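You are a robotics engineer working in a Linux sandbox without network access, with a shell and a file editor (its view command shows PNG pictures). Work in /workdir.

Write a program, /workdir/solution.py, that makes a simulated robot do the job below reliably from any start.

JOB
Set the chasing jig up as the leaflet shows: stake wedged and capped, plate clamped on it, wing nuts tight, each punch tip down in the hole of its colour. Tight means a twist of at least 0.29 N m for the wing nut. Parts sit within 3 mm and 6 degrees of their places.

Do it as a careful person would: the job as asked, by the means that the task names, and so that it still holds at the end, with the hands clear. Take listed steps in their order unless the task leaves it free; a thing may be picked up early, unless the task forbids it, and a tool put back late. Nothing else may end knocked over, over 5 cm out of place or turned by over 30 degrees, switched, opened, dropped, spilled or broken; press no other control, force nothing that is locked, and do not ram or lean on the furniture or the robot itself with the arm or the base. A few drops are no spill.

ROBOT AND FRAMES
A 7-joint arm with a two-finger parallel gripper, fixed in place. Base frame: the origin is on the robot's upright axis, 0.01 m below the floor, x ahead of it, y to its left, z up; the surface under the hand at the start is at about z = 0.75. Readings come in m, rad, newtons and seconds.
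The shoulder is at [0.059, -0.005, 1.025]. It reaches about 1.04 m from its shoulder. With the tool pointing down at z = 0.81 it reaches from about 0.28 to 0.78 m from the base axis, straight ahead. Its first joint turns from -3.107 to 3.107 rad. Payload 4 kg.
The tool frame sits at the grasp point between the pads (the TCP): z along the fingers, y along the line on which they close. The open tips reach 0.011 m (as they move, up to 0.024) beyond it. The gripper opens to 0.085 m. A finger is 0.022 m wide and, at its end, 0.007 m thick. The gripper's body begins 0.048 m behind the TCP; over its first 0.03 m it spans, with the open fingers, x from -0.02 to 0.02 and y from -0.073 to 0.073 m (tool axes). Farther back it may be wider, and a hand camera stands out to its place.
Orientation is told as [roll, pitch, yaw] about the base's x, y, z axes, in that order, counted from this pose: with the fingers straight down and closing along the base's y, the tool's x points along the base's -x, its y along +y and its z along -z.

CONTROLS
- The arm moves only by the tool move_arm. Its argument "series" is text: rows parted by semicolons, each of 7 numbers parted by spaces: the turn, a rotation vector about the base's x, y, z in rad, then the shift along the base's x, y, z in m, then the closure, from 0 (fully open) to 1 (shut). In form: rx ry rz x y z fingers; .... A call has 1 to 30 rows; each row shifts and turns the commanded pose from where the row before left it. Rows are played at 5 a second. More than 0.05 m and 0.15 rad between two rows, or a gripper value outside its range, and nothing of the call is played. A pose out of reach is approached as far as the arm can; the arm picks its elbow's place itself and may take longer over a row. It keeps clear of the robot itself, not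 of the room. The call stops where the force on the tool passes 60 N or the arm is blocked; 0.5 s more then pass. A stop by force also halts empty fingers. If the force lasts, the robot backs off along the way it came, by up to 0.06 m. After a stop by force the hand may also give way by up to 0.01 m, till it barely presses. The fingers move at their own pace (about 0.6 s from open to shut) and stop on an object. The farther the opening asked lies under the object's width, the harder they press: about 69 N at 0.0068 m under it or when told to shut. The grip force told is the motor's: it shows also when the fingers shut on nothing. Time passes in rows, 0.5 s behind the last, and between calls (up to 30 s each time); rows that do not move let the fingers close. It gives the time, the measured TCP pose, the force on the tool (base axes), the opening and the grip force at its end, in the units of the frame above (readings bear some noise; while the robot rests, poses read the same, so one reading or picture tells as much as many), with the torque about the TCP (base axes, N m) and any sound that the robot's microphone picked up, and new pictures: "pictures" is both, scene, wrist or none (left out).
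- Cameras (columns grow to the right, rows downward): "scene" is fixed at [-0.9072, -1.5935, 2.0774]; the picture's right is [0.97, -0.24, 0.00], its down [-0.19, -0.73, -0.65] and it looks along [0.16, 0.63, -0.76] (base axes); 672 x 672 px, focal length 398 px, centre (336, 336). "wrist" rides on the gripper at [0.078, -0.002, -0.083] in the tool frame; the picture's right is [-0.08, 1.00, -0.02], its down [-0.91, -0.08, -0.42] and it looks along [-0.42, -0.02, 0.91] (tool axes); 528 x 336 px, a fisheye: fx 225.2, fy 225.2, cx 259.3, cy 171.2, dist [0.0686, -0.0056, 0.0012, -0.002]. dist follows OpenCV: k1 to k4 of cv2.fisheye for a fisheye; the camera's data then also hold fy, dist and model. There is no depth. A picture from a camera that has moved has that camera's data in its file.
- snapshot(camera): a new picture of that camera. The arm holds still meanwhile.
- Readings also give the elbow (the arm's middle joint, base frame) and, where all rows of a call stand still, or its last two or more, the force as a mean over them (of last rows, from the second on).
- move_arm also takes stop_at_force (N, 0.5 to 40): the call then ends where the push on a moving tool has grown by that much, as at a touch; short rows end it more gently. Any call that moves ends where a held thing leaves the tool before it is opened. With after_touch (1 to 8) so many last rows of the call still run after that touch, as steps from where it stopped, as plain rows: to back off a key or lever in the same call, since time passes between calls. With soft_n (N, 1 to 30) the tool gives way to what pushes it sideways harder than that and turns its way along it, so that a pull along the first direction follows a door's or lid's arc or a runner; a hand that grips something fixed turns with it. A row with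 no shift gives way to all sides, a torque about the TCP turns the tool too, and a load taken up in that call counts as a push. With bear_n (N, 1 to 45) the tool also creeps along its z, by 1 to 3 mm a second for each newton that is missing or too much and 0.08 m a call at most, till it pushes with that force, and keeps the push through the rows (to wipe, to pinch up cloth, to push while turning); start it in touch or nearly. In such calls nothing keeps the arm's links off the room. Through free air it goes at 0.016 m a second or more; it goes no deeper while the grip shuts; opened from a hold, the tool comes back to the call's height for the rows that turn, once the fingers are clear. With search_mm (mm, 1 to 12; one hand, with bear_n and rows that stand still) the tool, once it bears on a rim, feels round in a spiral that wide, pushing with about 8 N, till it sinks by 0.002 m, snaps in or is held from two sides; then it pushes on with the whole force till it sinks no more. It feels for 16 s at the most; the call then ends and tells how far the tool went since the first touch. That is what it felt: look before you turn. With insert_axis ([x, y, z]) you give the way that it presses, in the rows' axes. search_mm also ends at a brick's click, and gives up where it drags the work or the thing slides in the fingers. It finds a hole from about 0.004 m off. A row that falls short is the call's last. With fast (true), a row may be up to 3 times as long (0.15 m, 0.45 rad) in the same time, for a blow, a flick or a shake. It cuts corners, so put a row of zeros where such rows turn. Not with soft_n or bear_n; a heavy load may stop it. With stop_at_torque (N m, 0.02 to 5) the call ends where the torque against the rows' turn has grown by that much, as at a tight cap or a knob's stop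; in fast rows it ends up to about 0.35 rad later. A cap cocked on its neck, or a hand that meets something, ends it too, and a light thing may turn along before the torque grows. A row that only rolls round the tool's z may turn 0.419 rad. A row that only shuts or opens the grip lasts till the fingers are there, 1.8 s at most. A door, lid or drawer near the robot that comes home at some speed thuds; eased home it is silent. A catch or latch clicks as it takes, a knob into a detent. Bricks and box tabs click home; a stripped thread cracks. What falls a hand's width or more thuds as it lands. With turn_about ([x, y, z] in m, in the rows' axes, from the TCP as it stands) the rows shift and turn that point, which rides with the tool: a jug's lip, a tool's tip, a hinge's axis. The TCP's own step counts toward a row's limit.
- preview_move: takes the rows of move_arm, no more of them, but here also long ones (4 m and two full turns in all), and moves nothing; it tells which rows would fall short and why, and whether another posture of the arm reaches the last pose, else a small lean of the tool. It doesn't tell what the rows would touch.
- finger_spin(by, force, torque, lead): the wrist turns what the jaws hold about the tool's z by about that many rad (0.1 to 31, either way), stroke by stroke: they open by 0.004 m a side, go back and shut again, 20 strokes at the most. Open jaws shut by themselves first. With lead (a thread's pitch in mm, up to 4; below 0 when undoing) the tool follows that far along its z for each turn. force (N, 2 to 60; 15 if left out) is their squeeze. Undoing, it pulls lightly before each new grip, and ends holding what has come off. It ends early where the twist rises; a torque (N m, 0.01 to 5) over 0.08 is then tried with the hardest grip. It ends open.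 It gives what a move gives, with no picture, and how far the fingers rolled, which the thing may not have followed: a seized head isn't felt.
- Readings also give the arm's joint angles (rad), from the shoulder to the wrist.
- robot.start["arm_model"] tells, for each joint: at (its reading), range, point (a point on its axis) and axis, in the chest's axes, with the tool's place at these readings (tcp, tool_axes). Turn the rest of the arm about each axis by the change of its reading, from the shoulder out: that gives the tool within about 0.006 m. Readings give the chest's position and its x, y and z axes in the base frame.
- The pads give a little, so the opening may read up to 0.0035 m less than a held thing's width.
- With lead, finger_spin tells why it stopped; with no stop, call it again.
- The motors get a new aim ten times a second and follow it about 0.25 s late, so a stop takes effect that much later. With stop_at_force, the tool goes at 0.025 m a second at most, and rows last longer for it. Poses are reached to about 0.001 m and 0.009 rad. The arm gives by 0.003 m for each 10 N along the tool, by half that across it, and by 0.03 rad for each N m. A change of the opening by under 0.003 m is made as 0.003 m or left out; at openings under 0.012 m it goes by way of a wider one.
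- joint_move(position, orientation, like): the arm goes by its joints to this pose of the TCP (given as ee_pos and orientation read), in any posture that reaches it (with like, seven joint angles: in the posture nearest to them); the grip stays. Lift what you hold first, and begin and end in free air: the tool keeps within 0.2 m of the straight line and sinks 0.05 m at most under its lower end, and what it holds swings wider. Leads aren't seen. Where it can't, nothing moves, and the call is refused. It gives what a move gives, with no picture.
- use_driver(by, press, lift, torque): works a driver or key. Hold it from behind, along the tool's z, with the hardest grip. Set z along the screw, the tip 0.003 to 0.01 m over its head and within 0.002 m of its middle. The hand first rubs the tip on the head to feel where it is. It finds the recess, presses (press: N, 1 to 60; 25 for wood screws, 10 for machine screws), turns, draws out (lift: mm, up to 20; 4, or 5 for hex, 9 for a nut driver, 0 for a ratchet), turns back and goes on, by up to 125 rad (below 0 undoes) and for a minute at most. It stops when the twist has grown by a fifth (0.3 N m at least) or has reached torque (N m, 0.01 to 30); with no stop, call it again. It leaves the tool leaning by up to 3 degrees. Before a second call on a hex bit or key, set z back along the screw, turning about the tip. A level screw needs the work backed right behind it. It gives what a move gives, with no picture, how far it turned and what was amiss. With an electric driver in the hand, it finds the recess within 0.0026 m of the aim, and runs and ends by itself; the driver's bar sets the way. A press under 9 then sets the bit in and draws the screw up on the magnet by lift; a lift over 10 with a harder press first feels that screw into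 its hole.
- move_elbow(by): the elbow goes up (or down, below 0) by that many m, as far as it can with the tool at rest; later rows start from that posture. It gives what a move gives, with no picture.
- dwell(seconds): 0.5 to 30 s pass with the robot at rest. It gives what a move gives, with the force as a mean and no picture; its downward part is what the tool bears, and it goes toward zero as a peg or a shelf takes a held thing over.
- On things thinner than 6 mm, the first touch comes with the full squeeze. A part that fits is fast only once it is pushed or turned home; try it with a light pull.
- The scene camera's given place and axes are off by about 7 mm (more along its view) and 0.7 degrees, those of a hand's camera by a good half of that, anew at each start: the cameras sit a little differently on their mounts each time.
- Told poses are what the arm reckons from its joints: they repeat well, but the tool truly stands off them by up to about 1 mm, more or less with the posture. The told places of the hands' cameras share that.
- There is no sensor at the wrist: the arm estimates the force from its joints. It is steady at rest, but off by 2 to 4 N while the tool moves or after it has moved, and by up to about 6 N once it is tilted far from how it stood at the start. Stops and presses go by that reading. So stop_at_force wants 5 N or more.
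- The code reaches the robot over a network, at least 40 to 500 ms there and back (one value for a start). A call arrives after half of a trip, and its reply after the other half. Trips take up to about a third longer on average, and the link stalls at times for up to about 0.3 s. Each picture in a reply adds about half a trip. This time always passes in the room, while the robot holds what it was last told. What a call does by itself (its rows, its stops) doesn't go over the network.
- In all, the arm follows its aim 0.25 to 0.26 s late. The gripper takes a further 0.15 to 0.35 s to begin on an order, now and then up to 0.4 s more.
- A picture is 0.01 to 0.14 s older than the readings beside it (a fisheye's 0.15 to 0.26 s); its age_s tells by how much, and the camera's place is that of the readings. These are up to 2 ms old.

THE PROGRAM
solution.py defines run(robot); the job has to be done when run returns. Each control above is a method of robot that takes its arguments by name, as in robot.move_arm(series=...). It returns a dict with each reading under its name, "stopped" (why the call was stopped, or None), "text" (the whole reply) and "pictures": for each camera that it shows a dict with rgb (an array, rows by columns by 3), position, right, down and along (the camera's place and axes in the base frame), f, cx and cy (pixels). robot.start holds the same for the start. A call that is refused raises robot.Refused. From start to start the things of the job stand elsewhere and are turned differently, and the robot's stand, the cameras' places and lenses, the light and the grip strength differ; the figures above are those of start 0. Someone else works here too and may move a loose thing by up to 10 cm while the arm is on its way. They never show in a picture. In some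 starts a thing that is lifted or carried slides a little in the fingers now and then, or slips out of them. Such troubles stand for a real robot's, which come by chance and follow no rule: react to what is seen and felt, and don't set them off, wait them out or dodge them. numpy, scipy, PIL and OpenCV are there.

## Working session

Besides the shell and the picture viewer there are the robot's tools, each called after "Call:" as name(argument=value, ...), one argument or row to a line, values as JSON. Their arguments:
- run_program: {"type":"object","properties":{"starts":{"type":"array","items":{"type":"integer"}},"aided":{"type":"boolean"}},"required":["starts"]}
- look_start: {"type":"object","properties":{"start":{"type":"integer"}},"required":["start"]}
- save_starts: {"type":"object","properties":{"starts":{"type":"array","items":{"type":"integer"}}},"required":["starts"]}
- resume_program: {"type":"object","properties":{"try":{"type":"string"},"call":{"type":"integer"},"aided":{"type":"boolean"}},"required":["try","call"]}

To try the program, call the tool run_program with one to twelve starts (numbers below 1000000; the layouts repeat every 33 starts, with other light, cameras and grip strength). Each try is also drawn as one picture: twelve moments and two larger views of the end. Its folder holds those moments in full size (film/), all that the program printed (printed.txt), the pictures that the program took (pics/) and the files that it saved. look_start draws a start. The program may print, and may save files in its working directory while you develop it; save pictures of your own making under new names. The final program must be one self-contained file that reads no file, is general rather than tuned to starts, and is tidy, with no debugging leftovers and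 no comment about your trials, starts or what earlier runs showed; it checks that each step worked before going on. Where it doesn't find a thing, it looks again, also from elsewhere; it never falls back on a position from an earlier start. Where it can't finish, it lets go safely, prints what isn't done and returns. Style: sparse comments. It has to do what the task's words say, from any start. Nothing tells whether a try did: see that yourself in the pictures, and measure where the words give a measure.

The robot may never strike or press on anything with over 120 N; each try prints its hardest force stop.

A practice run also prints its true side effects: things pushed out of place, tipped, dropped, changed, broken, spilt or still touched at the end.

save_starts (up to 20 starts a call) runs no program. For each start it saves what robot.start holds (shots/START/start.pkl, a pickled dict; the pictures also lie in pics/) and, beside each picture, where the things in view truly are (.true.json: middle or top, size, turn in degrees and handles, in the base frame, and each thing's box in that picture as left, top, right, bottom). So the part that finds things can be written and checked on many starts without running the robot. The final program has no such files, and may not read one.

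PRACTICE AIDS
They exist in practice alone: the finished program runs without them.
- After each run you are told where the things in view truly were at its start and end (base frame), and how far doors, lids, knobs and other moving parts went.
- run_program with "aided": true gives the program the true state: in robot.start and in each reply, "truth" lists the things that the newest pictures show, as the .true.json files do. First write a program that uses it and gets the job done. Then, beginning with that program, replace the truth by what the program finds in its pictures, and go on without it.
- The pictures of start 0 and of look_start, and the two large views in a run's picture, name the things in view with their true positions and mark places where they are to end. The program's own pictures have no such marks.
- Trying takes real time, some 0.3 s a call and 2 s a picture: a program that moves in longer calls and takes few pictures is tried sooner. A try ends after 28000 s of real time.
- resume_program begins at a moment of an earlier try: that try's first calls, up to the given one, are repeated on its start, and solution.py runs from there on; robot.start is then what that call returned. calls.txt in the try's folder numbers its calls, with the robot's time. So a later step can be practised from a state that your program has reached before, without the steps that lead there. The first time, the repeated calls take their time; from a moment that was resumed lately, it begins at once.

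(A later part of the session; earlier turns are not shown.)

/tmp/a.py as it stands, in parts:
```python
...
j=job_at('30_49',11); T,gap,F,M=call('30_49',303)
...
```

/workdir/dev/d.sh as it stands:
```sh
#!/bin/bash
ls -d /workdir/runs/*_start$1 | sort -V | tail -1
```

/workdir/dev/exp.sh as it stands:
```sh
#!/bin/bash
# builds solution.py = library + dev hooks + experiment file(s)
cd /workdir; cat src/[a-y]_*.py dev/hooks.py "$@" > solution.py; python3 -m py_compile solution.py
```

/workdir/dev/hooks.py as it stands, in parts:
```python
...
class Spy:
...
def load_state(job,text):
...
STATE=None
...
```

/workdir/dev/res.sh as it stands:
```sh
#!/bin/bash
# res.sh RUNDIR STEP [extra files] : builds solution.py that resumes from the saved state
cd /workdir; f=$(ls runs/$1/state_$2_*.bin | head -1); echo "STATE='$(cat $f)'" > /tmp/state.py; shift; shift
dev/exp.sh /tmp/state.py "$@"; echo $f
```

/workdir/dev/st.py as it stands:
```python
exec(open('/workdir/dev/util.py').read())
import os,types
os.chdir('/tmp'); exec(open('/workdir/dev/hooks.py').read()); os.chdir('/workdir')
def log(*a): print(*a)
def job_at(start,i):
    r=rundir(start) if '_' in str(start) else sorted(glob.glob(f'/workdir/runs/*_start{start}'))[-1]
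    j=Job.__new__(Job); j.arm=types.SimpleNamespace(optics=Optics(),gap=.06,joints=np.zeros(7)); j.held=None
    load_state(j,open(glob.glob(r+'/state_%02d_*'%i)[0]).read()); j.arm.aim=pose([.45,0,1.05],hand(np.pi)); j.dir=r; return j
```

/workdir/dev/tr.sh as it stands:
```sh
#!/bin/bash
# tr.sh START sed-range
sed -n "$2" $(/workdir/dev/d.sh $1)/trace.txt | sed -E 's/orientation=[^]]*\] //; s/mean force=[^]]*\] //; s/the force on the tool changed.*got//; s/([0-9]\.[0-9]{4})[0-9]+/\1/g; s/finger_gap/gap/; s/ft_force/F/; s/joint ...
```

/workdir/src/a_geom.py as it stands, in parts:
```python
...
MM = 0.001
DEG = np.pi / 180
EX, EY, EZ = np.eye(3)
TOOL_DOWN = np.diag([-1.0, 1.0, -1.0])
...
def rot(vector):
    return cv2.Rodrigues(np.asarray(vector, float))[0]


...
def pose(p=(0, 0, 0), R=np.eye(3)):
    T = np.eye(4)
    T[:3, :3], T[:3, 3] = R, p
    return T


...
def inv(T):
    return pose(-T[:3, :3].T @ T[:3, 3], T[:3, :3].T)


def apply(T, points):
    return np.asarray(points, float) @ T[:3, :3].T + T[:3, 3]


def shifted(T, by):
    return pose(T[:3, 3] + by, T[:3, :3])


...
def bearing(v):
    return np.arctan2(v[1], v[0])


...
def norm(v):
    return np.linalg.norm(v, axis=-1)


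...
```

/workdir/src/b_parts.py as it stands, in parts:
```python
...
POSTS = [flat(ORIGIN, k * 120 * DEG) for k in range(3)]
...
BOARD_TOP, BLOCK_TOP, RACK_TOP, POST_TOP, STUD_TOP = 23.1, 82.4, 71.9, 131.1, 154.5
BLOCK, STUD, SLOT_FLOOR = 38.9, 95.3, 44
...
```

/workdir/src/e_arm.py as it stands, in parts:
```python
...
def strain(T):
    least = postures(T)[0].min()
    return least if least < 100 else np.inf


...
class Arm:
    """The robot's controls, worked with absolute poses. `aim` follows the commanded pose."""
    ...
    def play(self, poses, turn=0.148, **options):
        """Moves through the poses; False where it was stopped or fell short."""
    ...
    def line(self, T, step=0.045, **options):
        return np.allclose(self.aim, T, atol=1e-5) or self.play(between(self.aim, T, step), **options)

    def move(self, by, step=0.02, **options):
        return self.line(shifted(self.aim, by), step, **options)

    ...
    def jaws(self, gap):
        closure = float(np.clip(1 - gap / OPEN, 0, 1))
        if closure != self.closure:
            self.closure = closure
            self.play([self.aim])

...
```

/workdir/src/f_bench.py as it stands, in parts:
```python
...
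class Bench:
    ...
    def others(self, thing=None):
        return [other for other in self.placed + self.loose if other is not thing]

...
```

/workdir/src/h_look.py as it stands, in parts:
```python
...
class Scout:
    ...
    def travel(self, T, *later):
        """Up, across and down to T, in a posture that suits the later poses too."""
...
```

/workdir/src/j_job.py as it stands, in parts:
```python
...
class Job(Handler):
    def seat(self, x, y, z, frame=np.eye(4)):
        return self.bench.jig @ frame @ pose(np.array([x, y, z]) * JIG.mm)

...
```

View /workdir/pics/m.png

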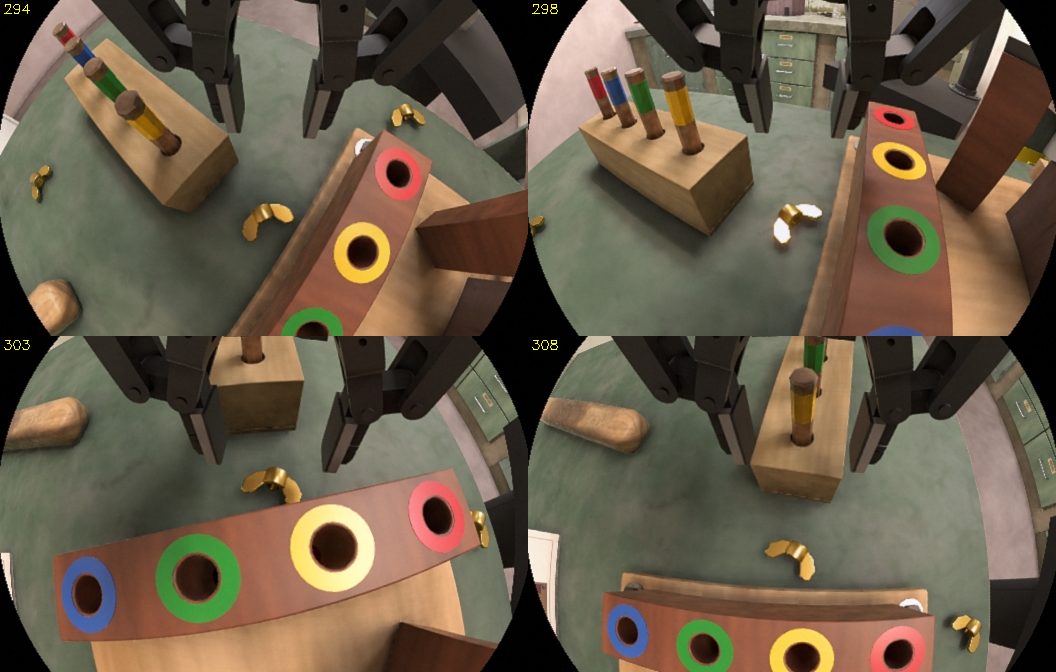

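```bash
cd /workdir && cat >> /tmp/a.py <<'E'
print('----')
T2=shifted(T,[0,0,-.033])
for t in j.bench.others():
    for k,c in enumerate(t.kind.shape.corners):
        q=apply(inv(T2)@t.T,c)/MM
        if norm(q[:,:2]).min()<130 and q[:,2].min()<-20: print(t.kind.name,k,q.min(0).round(),q.max(0).round())
E
python3 /tmp/a.py | sed -n '/----/,$p'; sed -n '304p' runs/030_start49/trace.txt; grep -c "stopped=" runs/030_start49/trace.txt; ls runs/030_start49/film | head -20; ls pics | head -50
```

```text
----
jig 6 [  91. -113.  -92.] [154. -78.  31.]
jig 8 [ 16. -97. -42.] [116.  93.  26.]
punch stand 0 [-244.  -17.  -62.] [-34.  78.  26.]
punch 0 [-126.   20.  -96.] [-96.  33.   8.]
punch 0 [-81.  12. -88.] [-51.  25.  16.]
304 move_arm {'stop_at_force': 9, 'n': 2, 'd': [0.2, -0.6, -40.0], 'g': 55.1} -> stopped=stopped in row 2: the force on the tool changed by as much as was asked; the commanded pose now lies on the row's line, as far along as the tool got ee_pos=[0.5312, 0.1701, 0.7839] orientation=[0.009, 0.162, -1.308] ft_force=[0.8, 1.1, -0.6] torque=[-0.1, 0.25, -0.1] finger_gap=0.0552 grip_force=0.1 joint angles=[0.236, 0.768, -0.014, 1.665, -0.234, 0.717, 1.765] joints allow=[5.585, -2.443] stopped in r=the force on the tool changed by as much as was asked; the commanded pose now lies on the row's line, as far along as the tool got
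13
00_0s.png
01_40s.png
02_128s.png
03_181s.png
04_256s.png
05_359s.png
06_558s.png
07_767s.png
08_949s.png
09_1108s.png
10_1368s.png
11_1550s.png
h_0.png
h_11.png
h_13.png
h_16.png
h_18.png
h_19.png
h_2.png
h_21.png
h_24.png
h_26.png
h_27.png
h_6.png
h_7.png
h_8.png
m.png
m1.png
m13_13.png
m14_8.png
```

```bash
cd /workdir && cat > /tmp/e.py <<'E'
def run(robot):
    robot=Spy(robot); arm=Arm(robot); arm.closure=1-.0551/.085
    arm.move(np.array([.0002,-.0006,-.018]))
    for i in range(11):
        arm.move(-EZ*.002); arm.play([arm.aim]*2)
        print(arm.tool[:3,3].round(4),(arm.force@arm.tool[:3,:3]).round(1),(np.array(arm.reply['torque'])@arm.tool[:3,:3]).round(2))
        if norm(arm.force)>22: break
    arm.play([arm.aim],pictures='both')
E
dev/exp.sh /tmp/e.py
```

```text
(no output)
```

Call:
resume_program(
  try="030_start49",
  call=303,
)

```text
start 49: the program ran to its end; ended at 609 s after 24 calls; force stops 0; side effects: cb yellow is still touched; picture: runs/031_start49/film.png
truly, at the start (base frame, m): round steel stake middle [0.062, 0.733, 0.788], turned -62.0 degrees; pale wedge middle [0.399, 0.723, 0.758], turned -140.0 degrees; leather cap middle [0.276, 0.728, 0.757], turned 174.0 degrees; fish scale plate middle [0.164, 0.541, 0.757], turned -51.0 degrees; clamp dog middle [0.456, 0.107, 0.753], turned 80.0 degrees; clamp dog middle [0.302, 0.184, 0.753], turned 102.0 degrees; clamp dog middle [0.267, 0.276, 0.753], turned 133.0 degrees; red banded punch middle [0.622, -0.022, 0.806], turned 4.0 degrees; yellow banded punch middle [0.564, 0.106, 0.806], turned -122.0 degrees; green banded punch middle [0.584, 0.063, 0.806], turned -118.0 degrees; blue banded punch middle [0.603, 0.02, 0.806], turned 31.0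 degrees; wing nut middle [0.349, 0.148, 0.756], turned 163.0 degrees; wing nut middle [0.525, 0.176, 0.756], turned -179.0 degrees; punch stand middle [0.593, 0.042, 0.775], turned -66.0 degrees; leaflet middle [0.71, 0.54, 0.872], turned -51.0 degrees
truly, at the end (base frame, m): pale wedge middle [0.384, 0.356, 0.807], turned -58.0 degrees; fish scale plate middle [0.401, 0.367, 0.88], turned -82.0 degrees; clamp dog middle [0.405, 0.265, 0.896], turned -88.0 degrees; clamp dog middle [0.31, 0.415, 0.896], turned 152.0 degrees; clamp dog middle [0.487, 0.422, 0.896], turned 33.0 degrees; wing nut middle [0.525, 0.176, 0.756], turned -179.0 degrees; punch stand middle [0.593, 0.042, 0.775], turned -66.0 degrees; chasing beater middle [0.869, 0.206, 0.765], turned 15.0 degrees; leaflet middle [0.71, 0.54, 0.872], turned -51.0 degrees
[0.5283 0.1693 0.7928] [ 0.9  1.6 -0.6] [ 0.26 -0.11 -0.06]
[0.5282 0.1693 0.791 ] [ 1.4  2.8 -0.6] [ 0.48 -0.1  -0.09]
[0.5282 0.1693 0.7889] [ 1.2  2.5 -1.5] [ 0.46 -0.08 -0.12]
[0.5284 0.1693 0.787 ] [ 0.6  1.4 -0.6] [ 0.32 -0.02 -0.15]
[0.5279 0.1687 0.7849] [ 2.4  1.5 -0.3] [ 0.35 -0.22 -0.09]
[0.528  0.1686 0.7839] [ 1.5  1.3 -2.5] [ 0.31 -0.22 -0.02]
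[0.5288 0.1688 0.7835] [ 1.4  1.  -5.2] [ 0.23 -0.34 -0.03]
[0.5297 0.1695 0.7832] [ 2.   0.2 -9.2] [-0.   -0.66  0.03]
[0.5298 0.1692 0.7828] [ 3.1  1.2 -9.8] [ 0.12 -0.83  0.06]
[0.5308 0.1696 0.7824] [  3.9  -0.5 -11.3] [-0.18 -1.02  0.06]
[0.5306 0.1698 0.7819] [  4.4  -0.4 -15.3] [-0.2  -1.2   0.05]
```

```bash
cd /workdir && ls runs/031_start49 runs/031_start49/pics runs/031_start49/film; python3 -c "
import cv2
im=cv2.imread('runs/031_start49/film.png'); print(im.shape)"
```

```text
runs/031_start49:
calls.txt
film
film.png
log.txt
pics
printed.txt
solution.py
trace.txt

runs/031_start49/film:
00_0s.png
01_28s.png
02_57s.png
03_111s.png
04_144s.png
05_181s.png
06_213s.png
07_271s.png
08_340s.png
09_427s.png
10_529s.png
11_609s.png

runs/031_start49/pics:
345_wrist.json
345_wrist.png
369_scene.json
369_scene.png
369_wrist.json
369_wrist.png
(1000, 1280, 3)
```

View /workdir/runs/031_start49/film.png

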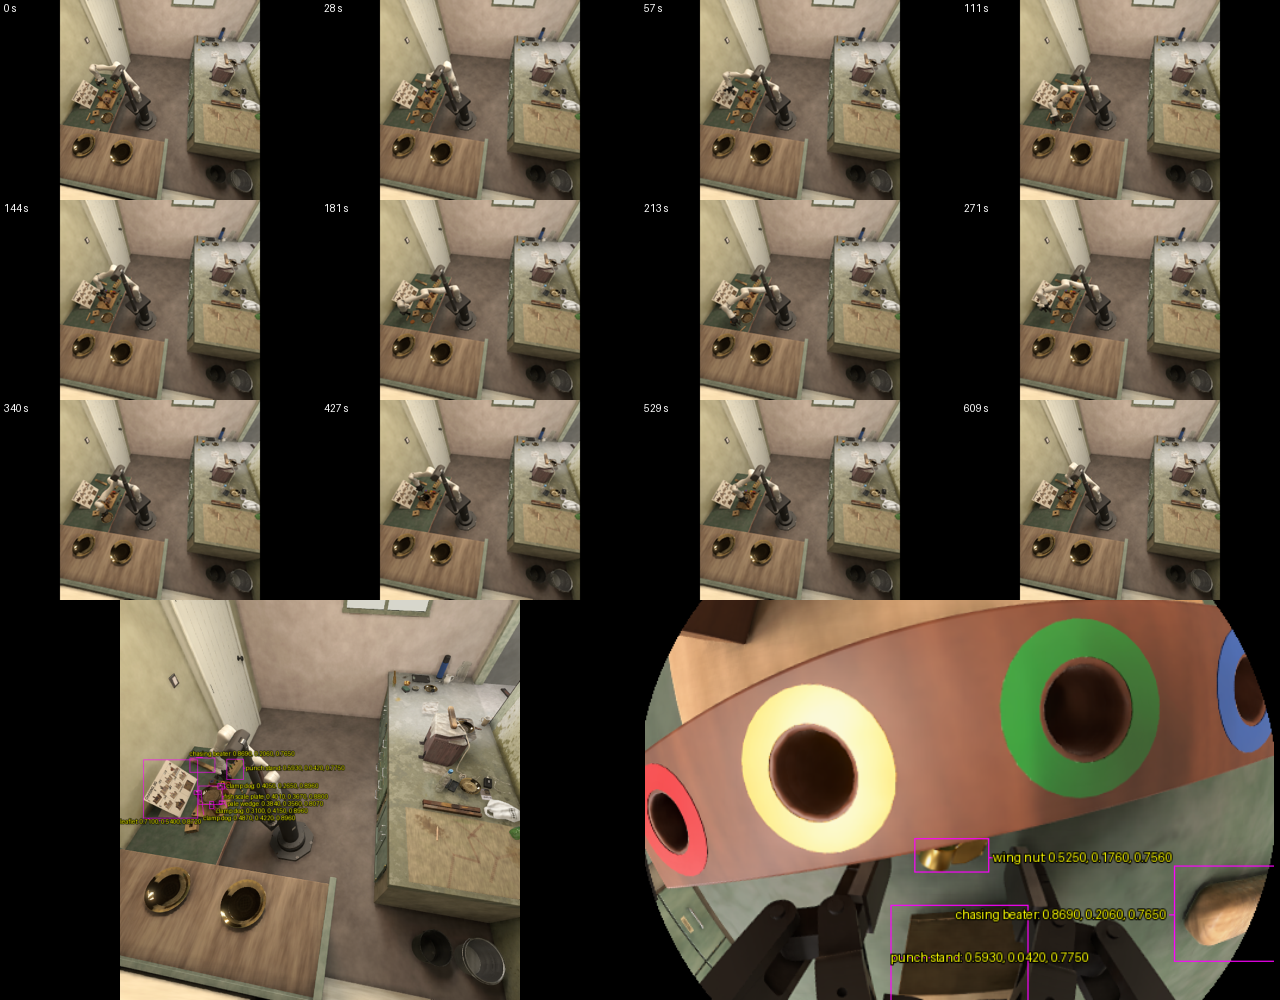

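```bash
cd /workdir && cat > /tmp/e.py <<'E'
def run(robot):
    robot=Spy(robot); job=Job(robot); load_state(job,STATE); arm=job.arm
    arm.jaws(0)
    P=job.seat(STUD,0,STUD_TOP,POSTS[2]); top=P[:3,3]; way=-P[:3,1]   # hand moves along 'way' toward the stud
    if way@(top*[1,1,0])<0: way=-way
    first=True
    for az in (180,150,120,90,60,30,0,-30,-60,-120,-150):
        R=rot(EZ*(bearing(way)+az*DEG+np.pi))@TOOL_DOWN
        out=[]
        far=.13 if abs(az)<45 else .085
        for z in (78,88,98,112):
            T=pose(top-way*far-EZ*z*MM,R)
            if not np.isfinite(strain(T)): continue
            if not out: job.travel(T)
            else: arm.line(T)
            free=arm.move(way*(far-.03),.004,stop_at_force=6)
            q=apply(inv(arm.tool),top)/MM
            out.append((z,round(norm(q[:2])-3.3,1),free))
            arm.line(T)
        print(az,q.round(),out)
E
dev/res.sh 030_start49 02 /tmp/e.py
```

```text
runs/030_start49/state_02_32.bin
```

Call:
resume_program(
  try="030_start49",
  call=32,
)

```text
start 49: the program ran to its end; ended at 324 s after 150 calls; force stops 0; side effects: none; picture: runs/032_start49/film.png
truly, at the start (base frame, m): round steel stake middle [0.062, 0.733, 0.788], turned -62.0 degrees; pale wedge middle [0.399, 0.723, 0.758], turned -140.0 degrees; leather cap middle [0.276, 0.728, 0.757], turned 174.0 degrees; fish scale plate middle [0.164, 0.541, 0.757], turned -51.0 degrees; clamp dog middle [0.456, 0.107, 0.753], turned 80.0 degrees; clamp dog middle [0.302, 0.184, 0.753], turned 102.0 degrees; clamp dog middle [0.267, 0.276, 0.753], turned 133.0 degrees; red banded punch middle [0.622, -0.022, 0.806], turned 4.0 degrees; yellow banded punch middle [0.564, 0.106, 0.806], turned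 -122.0 degrees; green banded punch middle [0.584, 0.063, 0.806], turned -118.0 degrees; blue banded punch middle [0.603, 0.02, 0.806], turned 31.0 degrees; wing nut middle [0.349, 0.148, 0.756], turned 163.0 degrees; wing nut middle [0.525, 0.176, 0.756], turned -179.0 degrees; punch stand middle [0.593, 0.042, 0.775], turned -66.0 degrees; leaflet middle [0.71, 0.54, 0.872], turned -51.0 degrees
truly, at the end (base frame, m): round steel stake middle [0.062, 0.733, 0.788], turned -62.0 degrees; pale wedge middle [0.399, 0.723, 0.758], turned -140.0 degrees; leather cap middle [0.276, 0.728, 0.757], turned 174.0 degrees; fish scale plate middle [0.164, 0.541, 0.757], turned -51.0 degrees; clamp dog middle [0.456, 0.107, 0.753], turned 80.0 degrees; clamp dog middle [0.302, 0.184, 0.753], turned 102.0 degrees; clamp dog middle [0.267, 0.276, 0.753], turned 133.0 degrees; yellow banded punch middle [0.564, 0.106, 0.806], turned -122.0 degrees; wing nut middle [0.349, 0.148, 0.756], turned 163.0 degrees; punch stand middle [0.593, 0.042, 0.775], turned -66.0 degrees; stake keeper middle [0.354, 0.615, 0.769], turned -36.0 degrees
180 [ -66.    0. -113.] [(78, np.float64(27.4), True), (88, np.float64(53.3), False), (98, np.float64(53.6), False), (112, np.float64(63.2), False)]
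150 [ -59.   33. -112.] [(78, np.float64(34.1), False), (88, np.float64(35.0), False), (98, np.float64(36.7), False), (112, np.float64(64.2), False)]
120 [ -33.   58. -112.] [(78, np.float64(58.1), False), (88, np.float64(60.9), False), (98, np.float64(60.8), False), (112, np.float64(63.8), False)]
90 [  -0.   74. -112.] [(78, np.float64(64.7), False), (88, np.float64(71.5), False), (98, np.float64(71.4), False), (112, np.float64(71.0), False)]
60 [  36.   63. -112.] [(78, np.float64(63.3), False), (88, np.float64(69.0), False), (98, np.float64(69.1), False), (112, np.float64(68.9), False)]
30 [  37.   22. -111.] [(78, np.float64(39.0), False), (88, np.float64(39.8), False), (98, np.float64(40.3), False), (112, np.float64(39.6), False)]
0 [ 102.   -0. -112.] [(78, np.float64(27.9), False), (88, np.float64(89.4), False), (98, np.float64(92.8), False), (112, np.float64(98.3), False)]
-30 [  36.  -20. -112.] [(78, np.float64(33.9), False), (88, np.float64(35.1), False), (98, np.float64(36.5), False), (112, np.float64(38.2), False)]
-60 [  33.  -59. -112.] [(78, np.float64(58.9), False), (88, np.float64(60.4), False), (98, np.float64(61.2), False), (112, np.float64(64.6), False)]
-120 [ -36.  -63. -111.] [(78, np.float64(62.9), False), (88, np.float64(68.6), False), (98, np.float64(69.2), False), (112, np.float64(69.1), False)]
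-150 [ -58.  -34. -112.] [(78, np.float64(39.3), False), (88, np.float64(39.3), False), (98, np.float64(39.4), False), (112, np.float64(64.1), False)]
```

```bash
cd /workdir && cat dev/plantest.py dev/mock.py
```

```text
exec(open('/workdir/dev/mock.py').read())
out=[]
def log(*a): out.append(a)
for n in sys.argv[1:]:
    B,cam=bench_of(n); j=Job.__new__(Job); j.bench=B; j.camera=cam; j.shunned=[]; j.held=None; line=[]; t0=time.time()
    S=[(STAKE,spun(j.seat(0,0,STAKE_SEAT),(0,np.pi)),-EZ),(WEDGE,[j.seat(-34,0,45)],B.jig[:3,0]),(CAP,spun(j.seat(0,0,CAP_SEAT),ALL_ROUND),-EZ),(PLATE,spun(j.seat(0,0,PLATE_SEAT),ALL_ROUND),-EZ)]
    S+=[(DOG,[j.seat(STUD,0,POST_TOP,p)],-EZ) for p in POSTS]+[(NUT,spun(j.seat(STUD,0,STUD_TOP-3,p),ALL_ROUND),-EZ) for p in POSTS]+[(PUNCH,spun(j.seat(*h,PUNCH_SEAT),ALL_ROUND),-EZ) for h in HOLES]
    for k,goals,way in S:
        th=min((t for t in B.loose if t.kind is k),key=lambda t:norm(t.middle-goals[0][:3,3])); s=k.name[:3]
        for i in range(3):
            out.clear()
            try: g,T,fin=j.plan(th,goals,way)
            except Trouble as e: s+=' FAIL'; T=goals[0]; break
            s+=' %s%.1f/%d'%('' if fin else out[-1][1][0].upper(),out[-1][2],round(lean(g.tool)/DEG))+('' if fin else '>%d'%round(lean(T@inv(g.hold))/DEG)); th.T=T if fin or T[2,2]<.5 else resting(k,rot(EZ*yaw_of(T)),np.r_[T[:2,3],B.z])
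            th.moves+=1
            if fin: break
        th.T=T; B.loose.remove(th); B.placed.append(th); line+=[s]*(len(s)>11 or 'FAIL' in s or float(s[4:7])>3.2)
    print(n,round(time.time()-t0),'s:',', '.join(line),flush=True)
# kinematic mock: replays stored pictures only for crash tests of the planners
exec(open('/workdir/dev/util.py').read())
def bench_of(n):
    d=pickle.load(open(f'/workdir/dev/bench_{n}.pkl','rb'))
    for k in KINDS: k.resize(d['s'])
    B=Bench.__new__(Bench); B.jig=d['J']; B.z=B.jig[2,3]; B.grid=level_grid(B.jig[:3,3],0.85,CELL); B.placed=[Thing(JIG,B.jig)]; B.clutter=np.float32(B.z+d['clutter']); B.table=d['table']; B.walls=d['clutter']>.3
    B.loose=[Thing([k for k in KINDS if k.name==n][0],T) for n,T in d['loose']]
    return B,d['cam']
```

```bash
cd /workdir && grep -E "^\[(6[4-9][0-9]|70[0-9])\]" runs/030_start49/log.txt | cut -c1-210; dev/tr.sh 49 '1p' >/dev/null; sed -n '674,682p' runs/030_start49/trace.txt | sed -E 's/([0-9]\.[0-9]{4})[0-9]+/\1/g' | cut -c1-330; cat dev/ov.py
```

```text
[640] stroke 3.1 True 0.06 16.8 [ 1.407 -0.998]
[645] stroke 3.1 True 0.17 16.8 [ 1.405 -0.991]
[650] stroke 3.1 True 0.15 16.8 [ 1.403 -0.998]
[655] stroke 3.1 True 0.32 16.8 [ 1.408 -1.   ]
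[673] twists [0, 0, 0.19, 0.22, 0.23, 0.29, 0.27, 0.22, 0.2, 0.3, 0.23, 0.19, 0.16, 0.1, 0.09, 0.09, 0.12, 0.1, 0.09, 0.06]
[676] on stud 0.56 [ 0.1 -0.   3.4] | err [-0.3 -0.3 -1.1] yaw -0.3 tilt 0 
[676] TROUBLE the wing nut is not tight
[681] on stud 0.62 [ 0.  -0.   3.9] | err [-0.3 -0.3 -0.5] yaw -0.5 tilt 0 
[681] TROUBLE the fingers did not get round the wing nut
[683] on stud 0.58 [ 0.  -0.   4.3] | err [-0.4 -0.3 -0.1] yaw -0.5 tilt 0 
[687] stroke 1.6 True 0.1 16.8 [ 1.405 -1.   ]
[691] stroke 3.1 True 0.13 16.8 [ 1.403 -0.998]
[696] stroke 3.1 True 0.12 16.8 [ 1.405 -1.   ]
[701] stroke 3.1 True 0.07 16.8 [ 1.401 -1.002]
[706] stroke 3.1 True 0.07 16.8 [ 1.408 -0.997]
674 move_arm {'n': 1, 'd': [0.0, 0.0, 0.0], 'g': 54.6} -> ee_pos=[0.4053, 0.2618, 0.9274] orientation=[-0.01, -0.002, 1.192] ft_force=[0.3, 0.5, -0.1] mean force=[-0.19, -0.34, -0.77] torque=[-0.16, 0.2, 0.02] finger_gap=0.0547 grip_force=0.0 joint angles=[1.475, 0.796, 1.436, 1.772, -0.815, 1.325, -1.803] joints allow=[1.571, -
675 move_arm {'n': 2, 'd': [0.0, 0.0, 30.0], 'g': 54.6} -> ee_pos=[0.4057, 0.264, 0.9588] orientation=[-0.003, -0.005, 1.201] ft_force=[1.5, 0.6, -0.7] torque=[-0.15, 0.27, -0.12] finger_gap=0.0547 grip_force=0.1 joint angles=[1.484, 0.752, 1.463, 1.71, -0.766, 1.391, -1.834] joints allow=[1.571, -6.283]
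676 move_arm {'pictures': 'wrist', 'n': 1, 'd': [0.0, 0.0, 0.0], 'g': 54.6} -> ee_pos=[0.405, 0.2639, 0.9584] orientation=[-0.002, -0.005, 1.201] ft_force=[1.0, 0.1, -0.7] mean force=[1.0, 0.19, -0.69] torque=[-0.08, 0.17, -0.12] finger_gap=0.0547 grip_force=0.1 joint angles=[1.485, 0.752, 1.463, 1.712, -0.766, 1.391, -1.834] jo
677 move_arm {'n': 1, 'd': [0.0, 0.0, 20.0], 'g': 54.6} -> ee_pos=[0.405, 0.2634, 0.9789] orientation=[-0.003, -0.005, 1.201] ft_force=[0.4, 0.0, 0.3] torque=[0.08, 0.21, -0.12] finger_gap=0.0547 grip_force=0.1 joint angles=[1.494, 0.726, 1.484, 1.676, -0.735, 1.429, -1.859] joints allow=[1.571, -5.585]
678 joint_move {'position': [0.3841, 0.2284, 0.9384], 'orientation': [0.1412, -0.1252, 2.6890], 'like': [1.0720, 0.5432, 0.7419, 1.6580, -0.3674, 1.2850, -0.6722]} -> ee_pos=[0.392, 0.2314, 0.9426] orientation=[0.116, -0.113, 2.684] ft_force=[13.8, 6.3, 4.4] torque=[0.1, -0.09, -0.21] finger_gap=0.056 grip_force=6.6 joint angles
679 joint_move {'position': [0.4056, 0.2627, 0.9783], 'orientation': [0.0, 0.0, -1.9770], 'like': [0.6500, 0.3604, -1.3332e-16, 1.6400, 1.2213e-16, 1.1410, 0.5145]} -> ee_pos=[0.4057, 0.2631, 0.9781] orientation=[0.002, -0.005, -1.976] ft_force=[0.5, -0.4, -1.9] torque=[0.03, 0.25, -0.1] finger_gap=0.0547 grip_force=0.0 joint an
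680 move_arm {'n': 1, 'd': [-0.1, -0.4, -19.7], 'g': 54.6} -> ee_pos=[0.4052, 0.2625, 0.9577] orientation=[-0.003, 0.006, -1.976] ft_force=[1.2, -0.3, 0.4] torque=[0.04, 0.44, 0.0] finger_gap=0.0547 grip_force=0.0 joint angles=[0.63, 0.379, -0.017, 1.682, 0.002, 1.077, 0.518] joints allow=[4.712, -3.665]
681 move_arm {'pictures': 'wrist', 'n': 1, 'd': [0.0, 0.0, 0.0], 'g': 54.6} -> ee_pos=[0.4058, 0.2625, 0.9584] orientation=[-0.002, 0.007, -1.976] ft_force=[1.1, -0.3, 0.5] mean force=[1.09, -0.29, 0.4] torque=[0.04, 0.44, 0.0] finger_gap=0.0547 grip_force=0.1 joint angles=[0.63, 0.379, -0.017, 1.682, 0.002, 1.077, 0.518] joints
682 joint_move {'position': [0.4056, 0.2627, 0.9584], 'orientation': [0.0, 0.0, -2.5748], 'like': [0.6500, 0.3814, 6.1913e-17, 1.6781, 1.4230e-18, 1.0819, -0.0832]} -> ee_pos=[0.4058, 0.2626, 0.9583] orientation=[-0.005, 0.002, -2.573] ft_force=[0.8, -1.0, 0.6] torque=[0.12, 0.24, 0.05] finger_gap=0.0547 grip_force=0.1 joint ang
# usage: ov.py START|RUN_START cols zoom half [view numbers...]
exec(open('/workdir/dev/util.py').read())
import os
a=sys.argv; r=rundir(a[1]) if '_' in a[1] else sorted(glob.glob('/workdir/runs/*_start'+a[1]))[-1]
ns=[int(n) for n in a[5:]] or [int(f[-8:-4]) for f in sorted(glob.glob(r+'/d*.pkl'))]
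K={k.name:k for k in KINDS}; ims=[]; h=int(a[4])
for n in ns:
    v=loadview(f'{r}/v{n:04d}.pkl'); it=[]; c=apply(v.tool,[0,0,.03])
    if os.path.exists(f'{r}/d{n:04d}.pkl'):
        s,L=pickle.load(open(f'{r}/d{n:04d}.pkl','rb'))
        for k,T in L: K[k].resize(s); it.append((K[k].shape,T,1)); c=apply(T,K[k].middle)
    ims.append(overlay(v,it,float(a[3]),(c,h) if h else None,gain=1.3))
sheet(ims,int(a[2]),labels=ns)
```

```bash
cd /workdir && sed -n '596,656p' runs/030_start49/trace.txt | sed -E 's/([0-9]\.[0-9]{4})[0-9]+/\1/g' | sed -E "s/-> .*ee_pos=(\[[^]]*\]).*torque=(\[[^]]*\]).*joint angles=(\[[^]]*\]).*/ \1 \2 \3/; s/move_arm//" | cut -c1-200 | awk 'NR<26 || NR>52'; grep -E "stroke|=====" runs/030_start49/log.txt | awk '{printf "%s ", ($2=="stroke")? $5"/"$7$8 : "\n"$3}'
```

```text
596  {'stop_at_force': 9, 'n': 2, 'd': [1.3, -1.1, -40.3], 'g': 58.3}  [0.7462, 0.0427, 0.7727] [-0.02, 0.13, 0.15] [0.34, 1.031, 0.037, 1.361, 1.04, 0.689, 1.216]
597  {'n': 1, 'd': [0.0, 0.0, 0.0], 'g': 30.3}  [0.7462, 0.0427, 0.7729] [-0.04, 0.12, 0.15] [0.34, 1.031, 0.037, 1.361, 1.04, 0.689, 1.216]
598  {'pictures': 'wrist', 'n': 1, 'd': [0.0, 0.0, 0.0], 'g': 30.3}  [0.7462, 0.0427, 0.7729] [-0.05, 0.12, 0.15] [0.34, 1.031, 0.037, 1.361, 1.04, 0.689, 1.216]
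599  {'n': 2, 'd': [0.0, 0.0, 15.0], 'g': 30.3}  [0.7463, 0.0424, 0.7874] [-0.24, 0.21, 0.05] [0.333, 1.005, 0.024, 1.361, 1.026, 0.709, 1.246]
600  {'n': 5, 'd': [0.0, 0.0, 200.0], 'g': 30.3}  [0.747, 0.0426, 0.9866] [-0.24, 0.25, 0.03] [0.258, 0.742, -0.122, 1.197, 0.843, 1.033, 1.635]
601 joint_move {'position': [0.4812, -0.0090, 0.9877], 'orientation': [-0.0191, 0.8747, -1.5800], 'like': [-0.6373, 0.6064, -0.1751, 1.6031, -0.6526, 1.4562, 2.2949]}  [0.4815, -0.009, 0.9867] [0.18, 
602  {'n': 5, 'd': [-0.3, -0.0, -195.4], 'g': 30.3}  [0.4808, -0.009, 0.793] [0.17, 0.19, 0.33] [-0.651, 0.969, -0.194, 1.695, -0.656, 1.091, 2.559]
603  {'pictures': 'wrist', 'n': 1, 'd': [0.0, 0.0, 0.0], 'g': 30.3}  [0.4806, -0.0091, 0.7929] [0.17, 0.18, 0.32] [-0.653, 0.969, -0.194, 1.695, -0.656, 1.091, 2.559]
604  {'stop_at_force': 6, 'n': 8, 'd': [0.0, 0.0, -23.0], 'g': 30.3}  [0.4803, -0.0089, 0.7704] [-0.12, 0.06, 0.27] [-0.654, 1.018, -0.199, 1.686, -0.656, 1.059, 2.585]
605  {'n': 1, 'd': [0.0, 0.0, 0.0], 'g': 53.4}  [0.4805, -0.0089, 0.7692] [-0.32, 0.09, 0.29] [-0.654, 1.021, -0.199, 1.686, -0.658, 1.058, 2.585]
606  {'n': 3, 'd': [0.0, 0.0, 40.0], 'g': 53.4}  [0.4807, -0.009, 0.8084] [0.18, -0.1, 0.23] [-0.646, 0.935, -0.185, 1.696, -0.661, 1.122, 2.546]
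607  {'n': 1, 'd': [0.0, 0.0, 20.0], 'g': 53.4}  [0.4805, -0.0091, 0.8292] [0.54, -0.07, 0.14] [-0.648, 0.892, -0.188, 1.7, -0.656, 1.15, 2.517]
608 joint_move {'position': [0.5176, -0.0291, 0.8485], 'orientation': [-5.5511e-17, 0.1745, -0.7853], 'like': [-0.1347, 0.6656, -0.0, 1.6055, -0.1242, 1.0132, 2.5642]}  [0.5178, -0.0293, 0.8489] [-0.2
609  {'pictures': 'wrist', 'n': 1, 'd': [0.0, 0.0, 0.0], 'g': 53.4}  [0.5176, -0.0291, 0.8486] [-0.26, 0.1, 0.0] [-0.173, 0.668, -0.056, 1.602, -0.086, 1.012, 2.532]
610 joint_move {'position': [0.4801, 0.0081, 0.8179], 'orientation': [0.0, 0.0, 1.5820], 'like': [0.0194, 0.5777, 3.9121e-18, 1.9132, 1.6452e-18, 0.6506, -1.5790]}  [0.4803, 0.0081, 0.8181] [0.03, 0.3
611  {'n': 1, 'd': [0.0, 0.0, 0.0], 'g': 58.3}  [0.4803, 0.0081, 0.8181] [-0.03, 0.14, -0.03] [0.038, 0.576, 0.035, 1.913, -0.037, 0.654, -1.545]
612  {'pictures': 'wrist', 'n': 1, 'd': [0.0, 0.0, 0.0], 'g': 58.3}  [0.4803, 0.0081, 0.8181] [-0.02, 0.15, -0.04] [0.038, 0.576, 0.035, 1.913, -0.037, 0.654, -1.545]
613  {'stop_at_force': 9, 'n': 2, 'd': [-0.3, 0.3, -40.2], 'g': 58.3}  [0.4796, 0.0083, 0.7774] [-0.19, 0.25, 0.18] [0.047, 0.66, 0.04, 1.946, -0.042, 0.532, -1.543]
614  {'n': 1, 'd': [0.0, 0.0, 1.0], 'g': 58.3}  [0.4797, 0.0081, 0.7788] [-0.28, 0.1, 0.13] [0.047, 0.656, 0.04, 1.946, -0.042, 0.536, -1.543]
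615  {'n': 1, 'd': [0.0, 0.0, 0.0], 'g': 30.3}  [0.4797, 0.0081, 0.7789] [-0.29, 0.11, 0.12] [0.047, 0.656, 0.04, 1.946, -0.042, 0.536, -1.543]
616  {'pictures': 'wrist', 'n': 1, 'd': [0.0, 0.0, 0.0], 'g': 30.3}  [0.4797, 0.0081, 0.7789] [-0.29, 0.1, 0.12] [0.047, 0.656, 0.04, 1.946, -0.042, 0.536, -1.543]
617  {'n': 2, 'd': [0.0, 0.0, 15.0], 'g': 30.3}  [0.4797, 0.0083, 0.7936] [0.04, 0.15, 0.03] [0.051, 0.625, 0.045, 1.937, -0.042, 0.576, -1.543]
618  {'n': 5, 'd': [0.0, 0.0, 180.0], 'g': 30.3}  [0.4801, 0.0084, 0.9744] [-0.22, 0.27, 0.08] [0.054, 0.33, 0.047, 1.698, -0.014, 1.108, -1.567]
619 joint_move {'position': [0.4056, 0.2632, 0.9734], 'orientation': [-0.0050, 0.0040, -0.9973], 'like': [0.6477, 0.3692, -2.2716e-16, 1.6438, -0.0048, 1.1332, 1.4985]}  [0.4055, 0.2631, 0.9734] [-0.1
620  {'n': 1, 'd': [0.1, 0.1, -10.8], 'g': 30.3}  [0.4059, 0.263, 0.9623] [-0.35, 0.28, 0.12] [0.649, 0.382, 0.003, 1.662, -0.003, 1.105, 1.499]
648  {'n': 1, 'd': [0.0, 0.0, 0.0], 'g': 54.6}  [0.4052, 0.263, 0.9284] [-0.09, 0.63, 0.07] [-0.07, 0.747, -1.218, 1.703, 0.737, 1.232, 0.819]
649  {'n': 1, 'd': [0.0, 0.0, 0.0], 'g': 4.0}  [0.4056, 0.2633, 0.9284] [-0.04, 0.33, 0.1] [-0.07, 0.747, -1.218, 1.703, 0.738, 1.23, 0.819]
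650  {'stop_at_torque': 0.4, 'n': 8, 'd': [0.0, 0.0, 0.0], 'g': 4.0}  [0.4062, 0.2623, 0.9277] [0.23, 0.19, 0.15] [1.403, 0.658, 1.216, 1.765, -0.665, 1.197, -0.998]
651  {'n': 1, 'd': [0.0, 0.0, 0.0], 'g': 54.6}  [0.4052, 0.2635, 0.9282] [-0.24, 0.28, 0.19] [1.403, 0.658, 1.211, 1.758, -0.661, 1.204, -1.0]
652  {'n': 8, 'd': [0.0, 0.0, 0.0], 'g': 54.6}  [0.4056, 0.2622, 0.9283] [0.16, 0.17, 0.15] [-0.068, 0.747, -1.218, 1.705, 0.74, 1.234, 0.817]
653  {'n': 1, 'd': [0.0, 1.0, 0.0], 'g': 54.6}  [0.4052, 0.2641, 0.9282] [-0.03, 0.18, 0.05] [-0.061, 0.747, -1.213, 1.702, 0.738, 1.234, 0.813]
654  {'n': 1, 'd': [0.0, 0.0, 0.0], 'g': 4.0}  [0.405, 0.2639, 0.9281] [-0.08, 0.26, 0.07] [-0.061, 0.747, -1.213, 1.702, 0.738, 1.234, 0.813]
655  {'stop_at_torque': 0.4, 'n': 8, 'd': [0.0, 0.0, 0.0], 'g': 4.0}  [0.4064, 0.2618, 0.9275] [-0.08, 0.34, 0.32] [1.408, 0.66, 1.22, 1.765, -0.665, 1.196, -1.0]
656  {'n': 1, 'd': [0.0, 0.0, 0.0], 'g': 4.0}  [0.4063, 0.2618, 0.9275] [-0.02, 0.36, 0.19] [1.414, 0.667, 1.232, 1.765, -0.672, 1.201, -1.044]

0 
1 
2 
3 
4 
5 
6 
7 
8 
9 
10 
11 
12 0.15/[1.241 0.16/[1.241 0.0/[1.246 0.09/[1.234 0.03/[1.243 0.07/[1.243 0.02/[1.243 0.1/[1.244 0.05/[1.246 -0.03/[1.243 0.25/[1.243 -0.22/[0.6440.265] 
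13 
14 0.11/[1.721 0.0/[1.723 0.12/[1.721 0.11/[1.721 0.13/[1.726 -0.06/[1.724 -0.05/[1.723 0.08/[1.721 0.05/[1.721 0.07/[1.723 0.12/[1.728 0.19/[0.5740.565] 
15 
16 0.11/[1.403 0.06/[1.407 0.17/[1.405 0.15/[1.403 0.32/[1.408 0.1/[1.405 0.13/[1.403 0.12/[1.405 0.07/[1.401 0.07/[1.408 0.06/[1.407 0.11/[0.2390.398] 
17 
18 
19 
20 
end 
```

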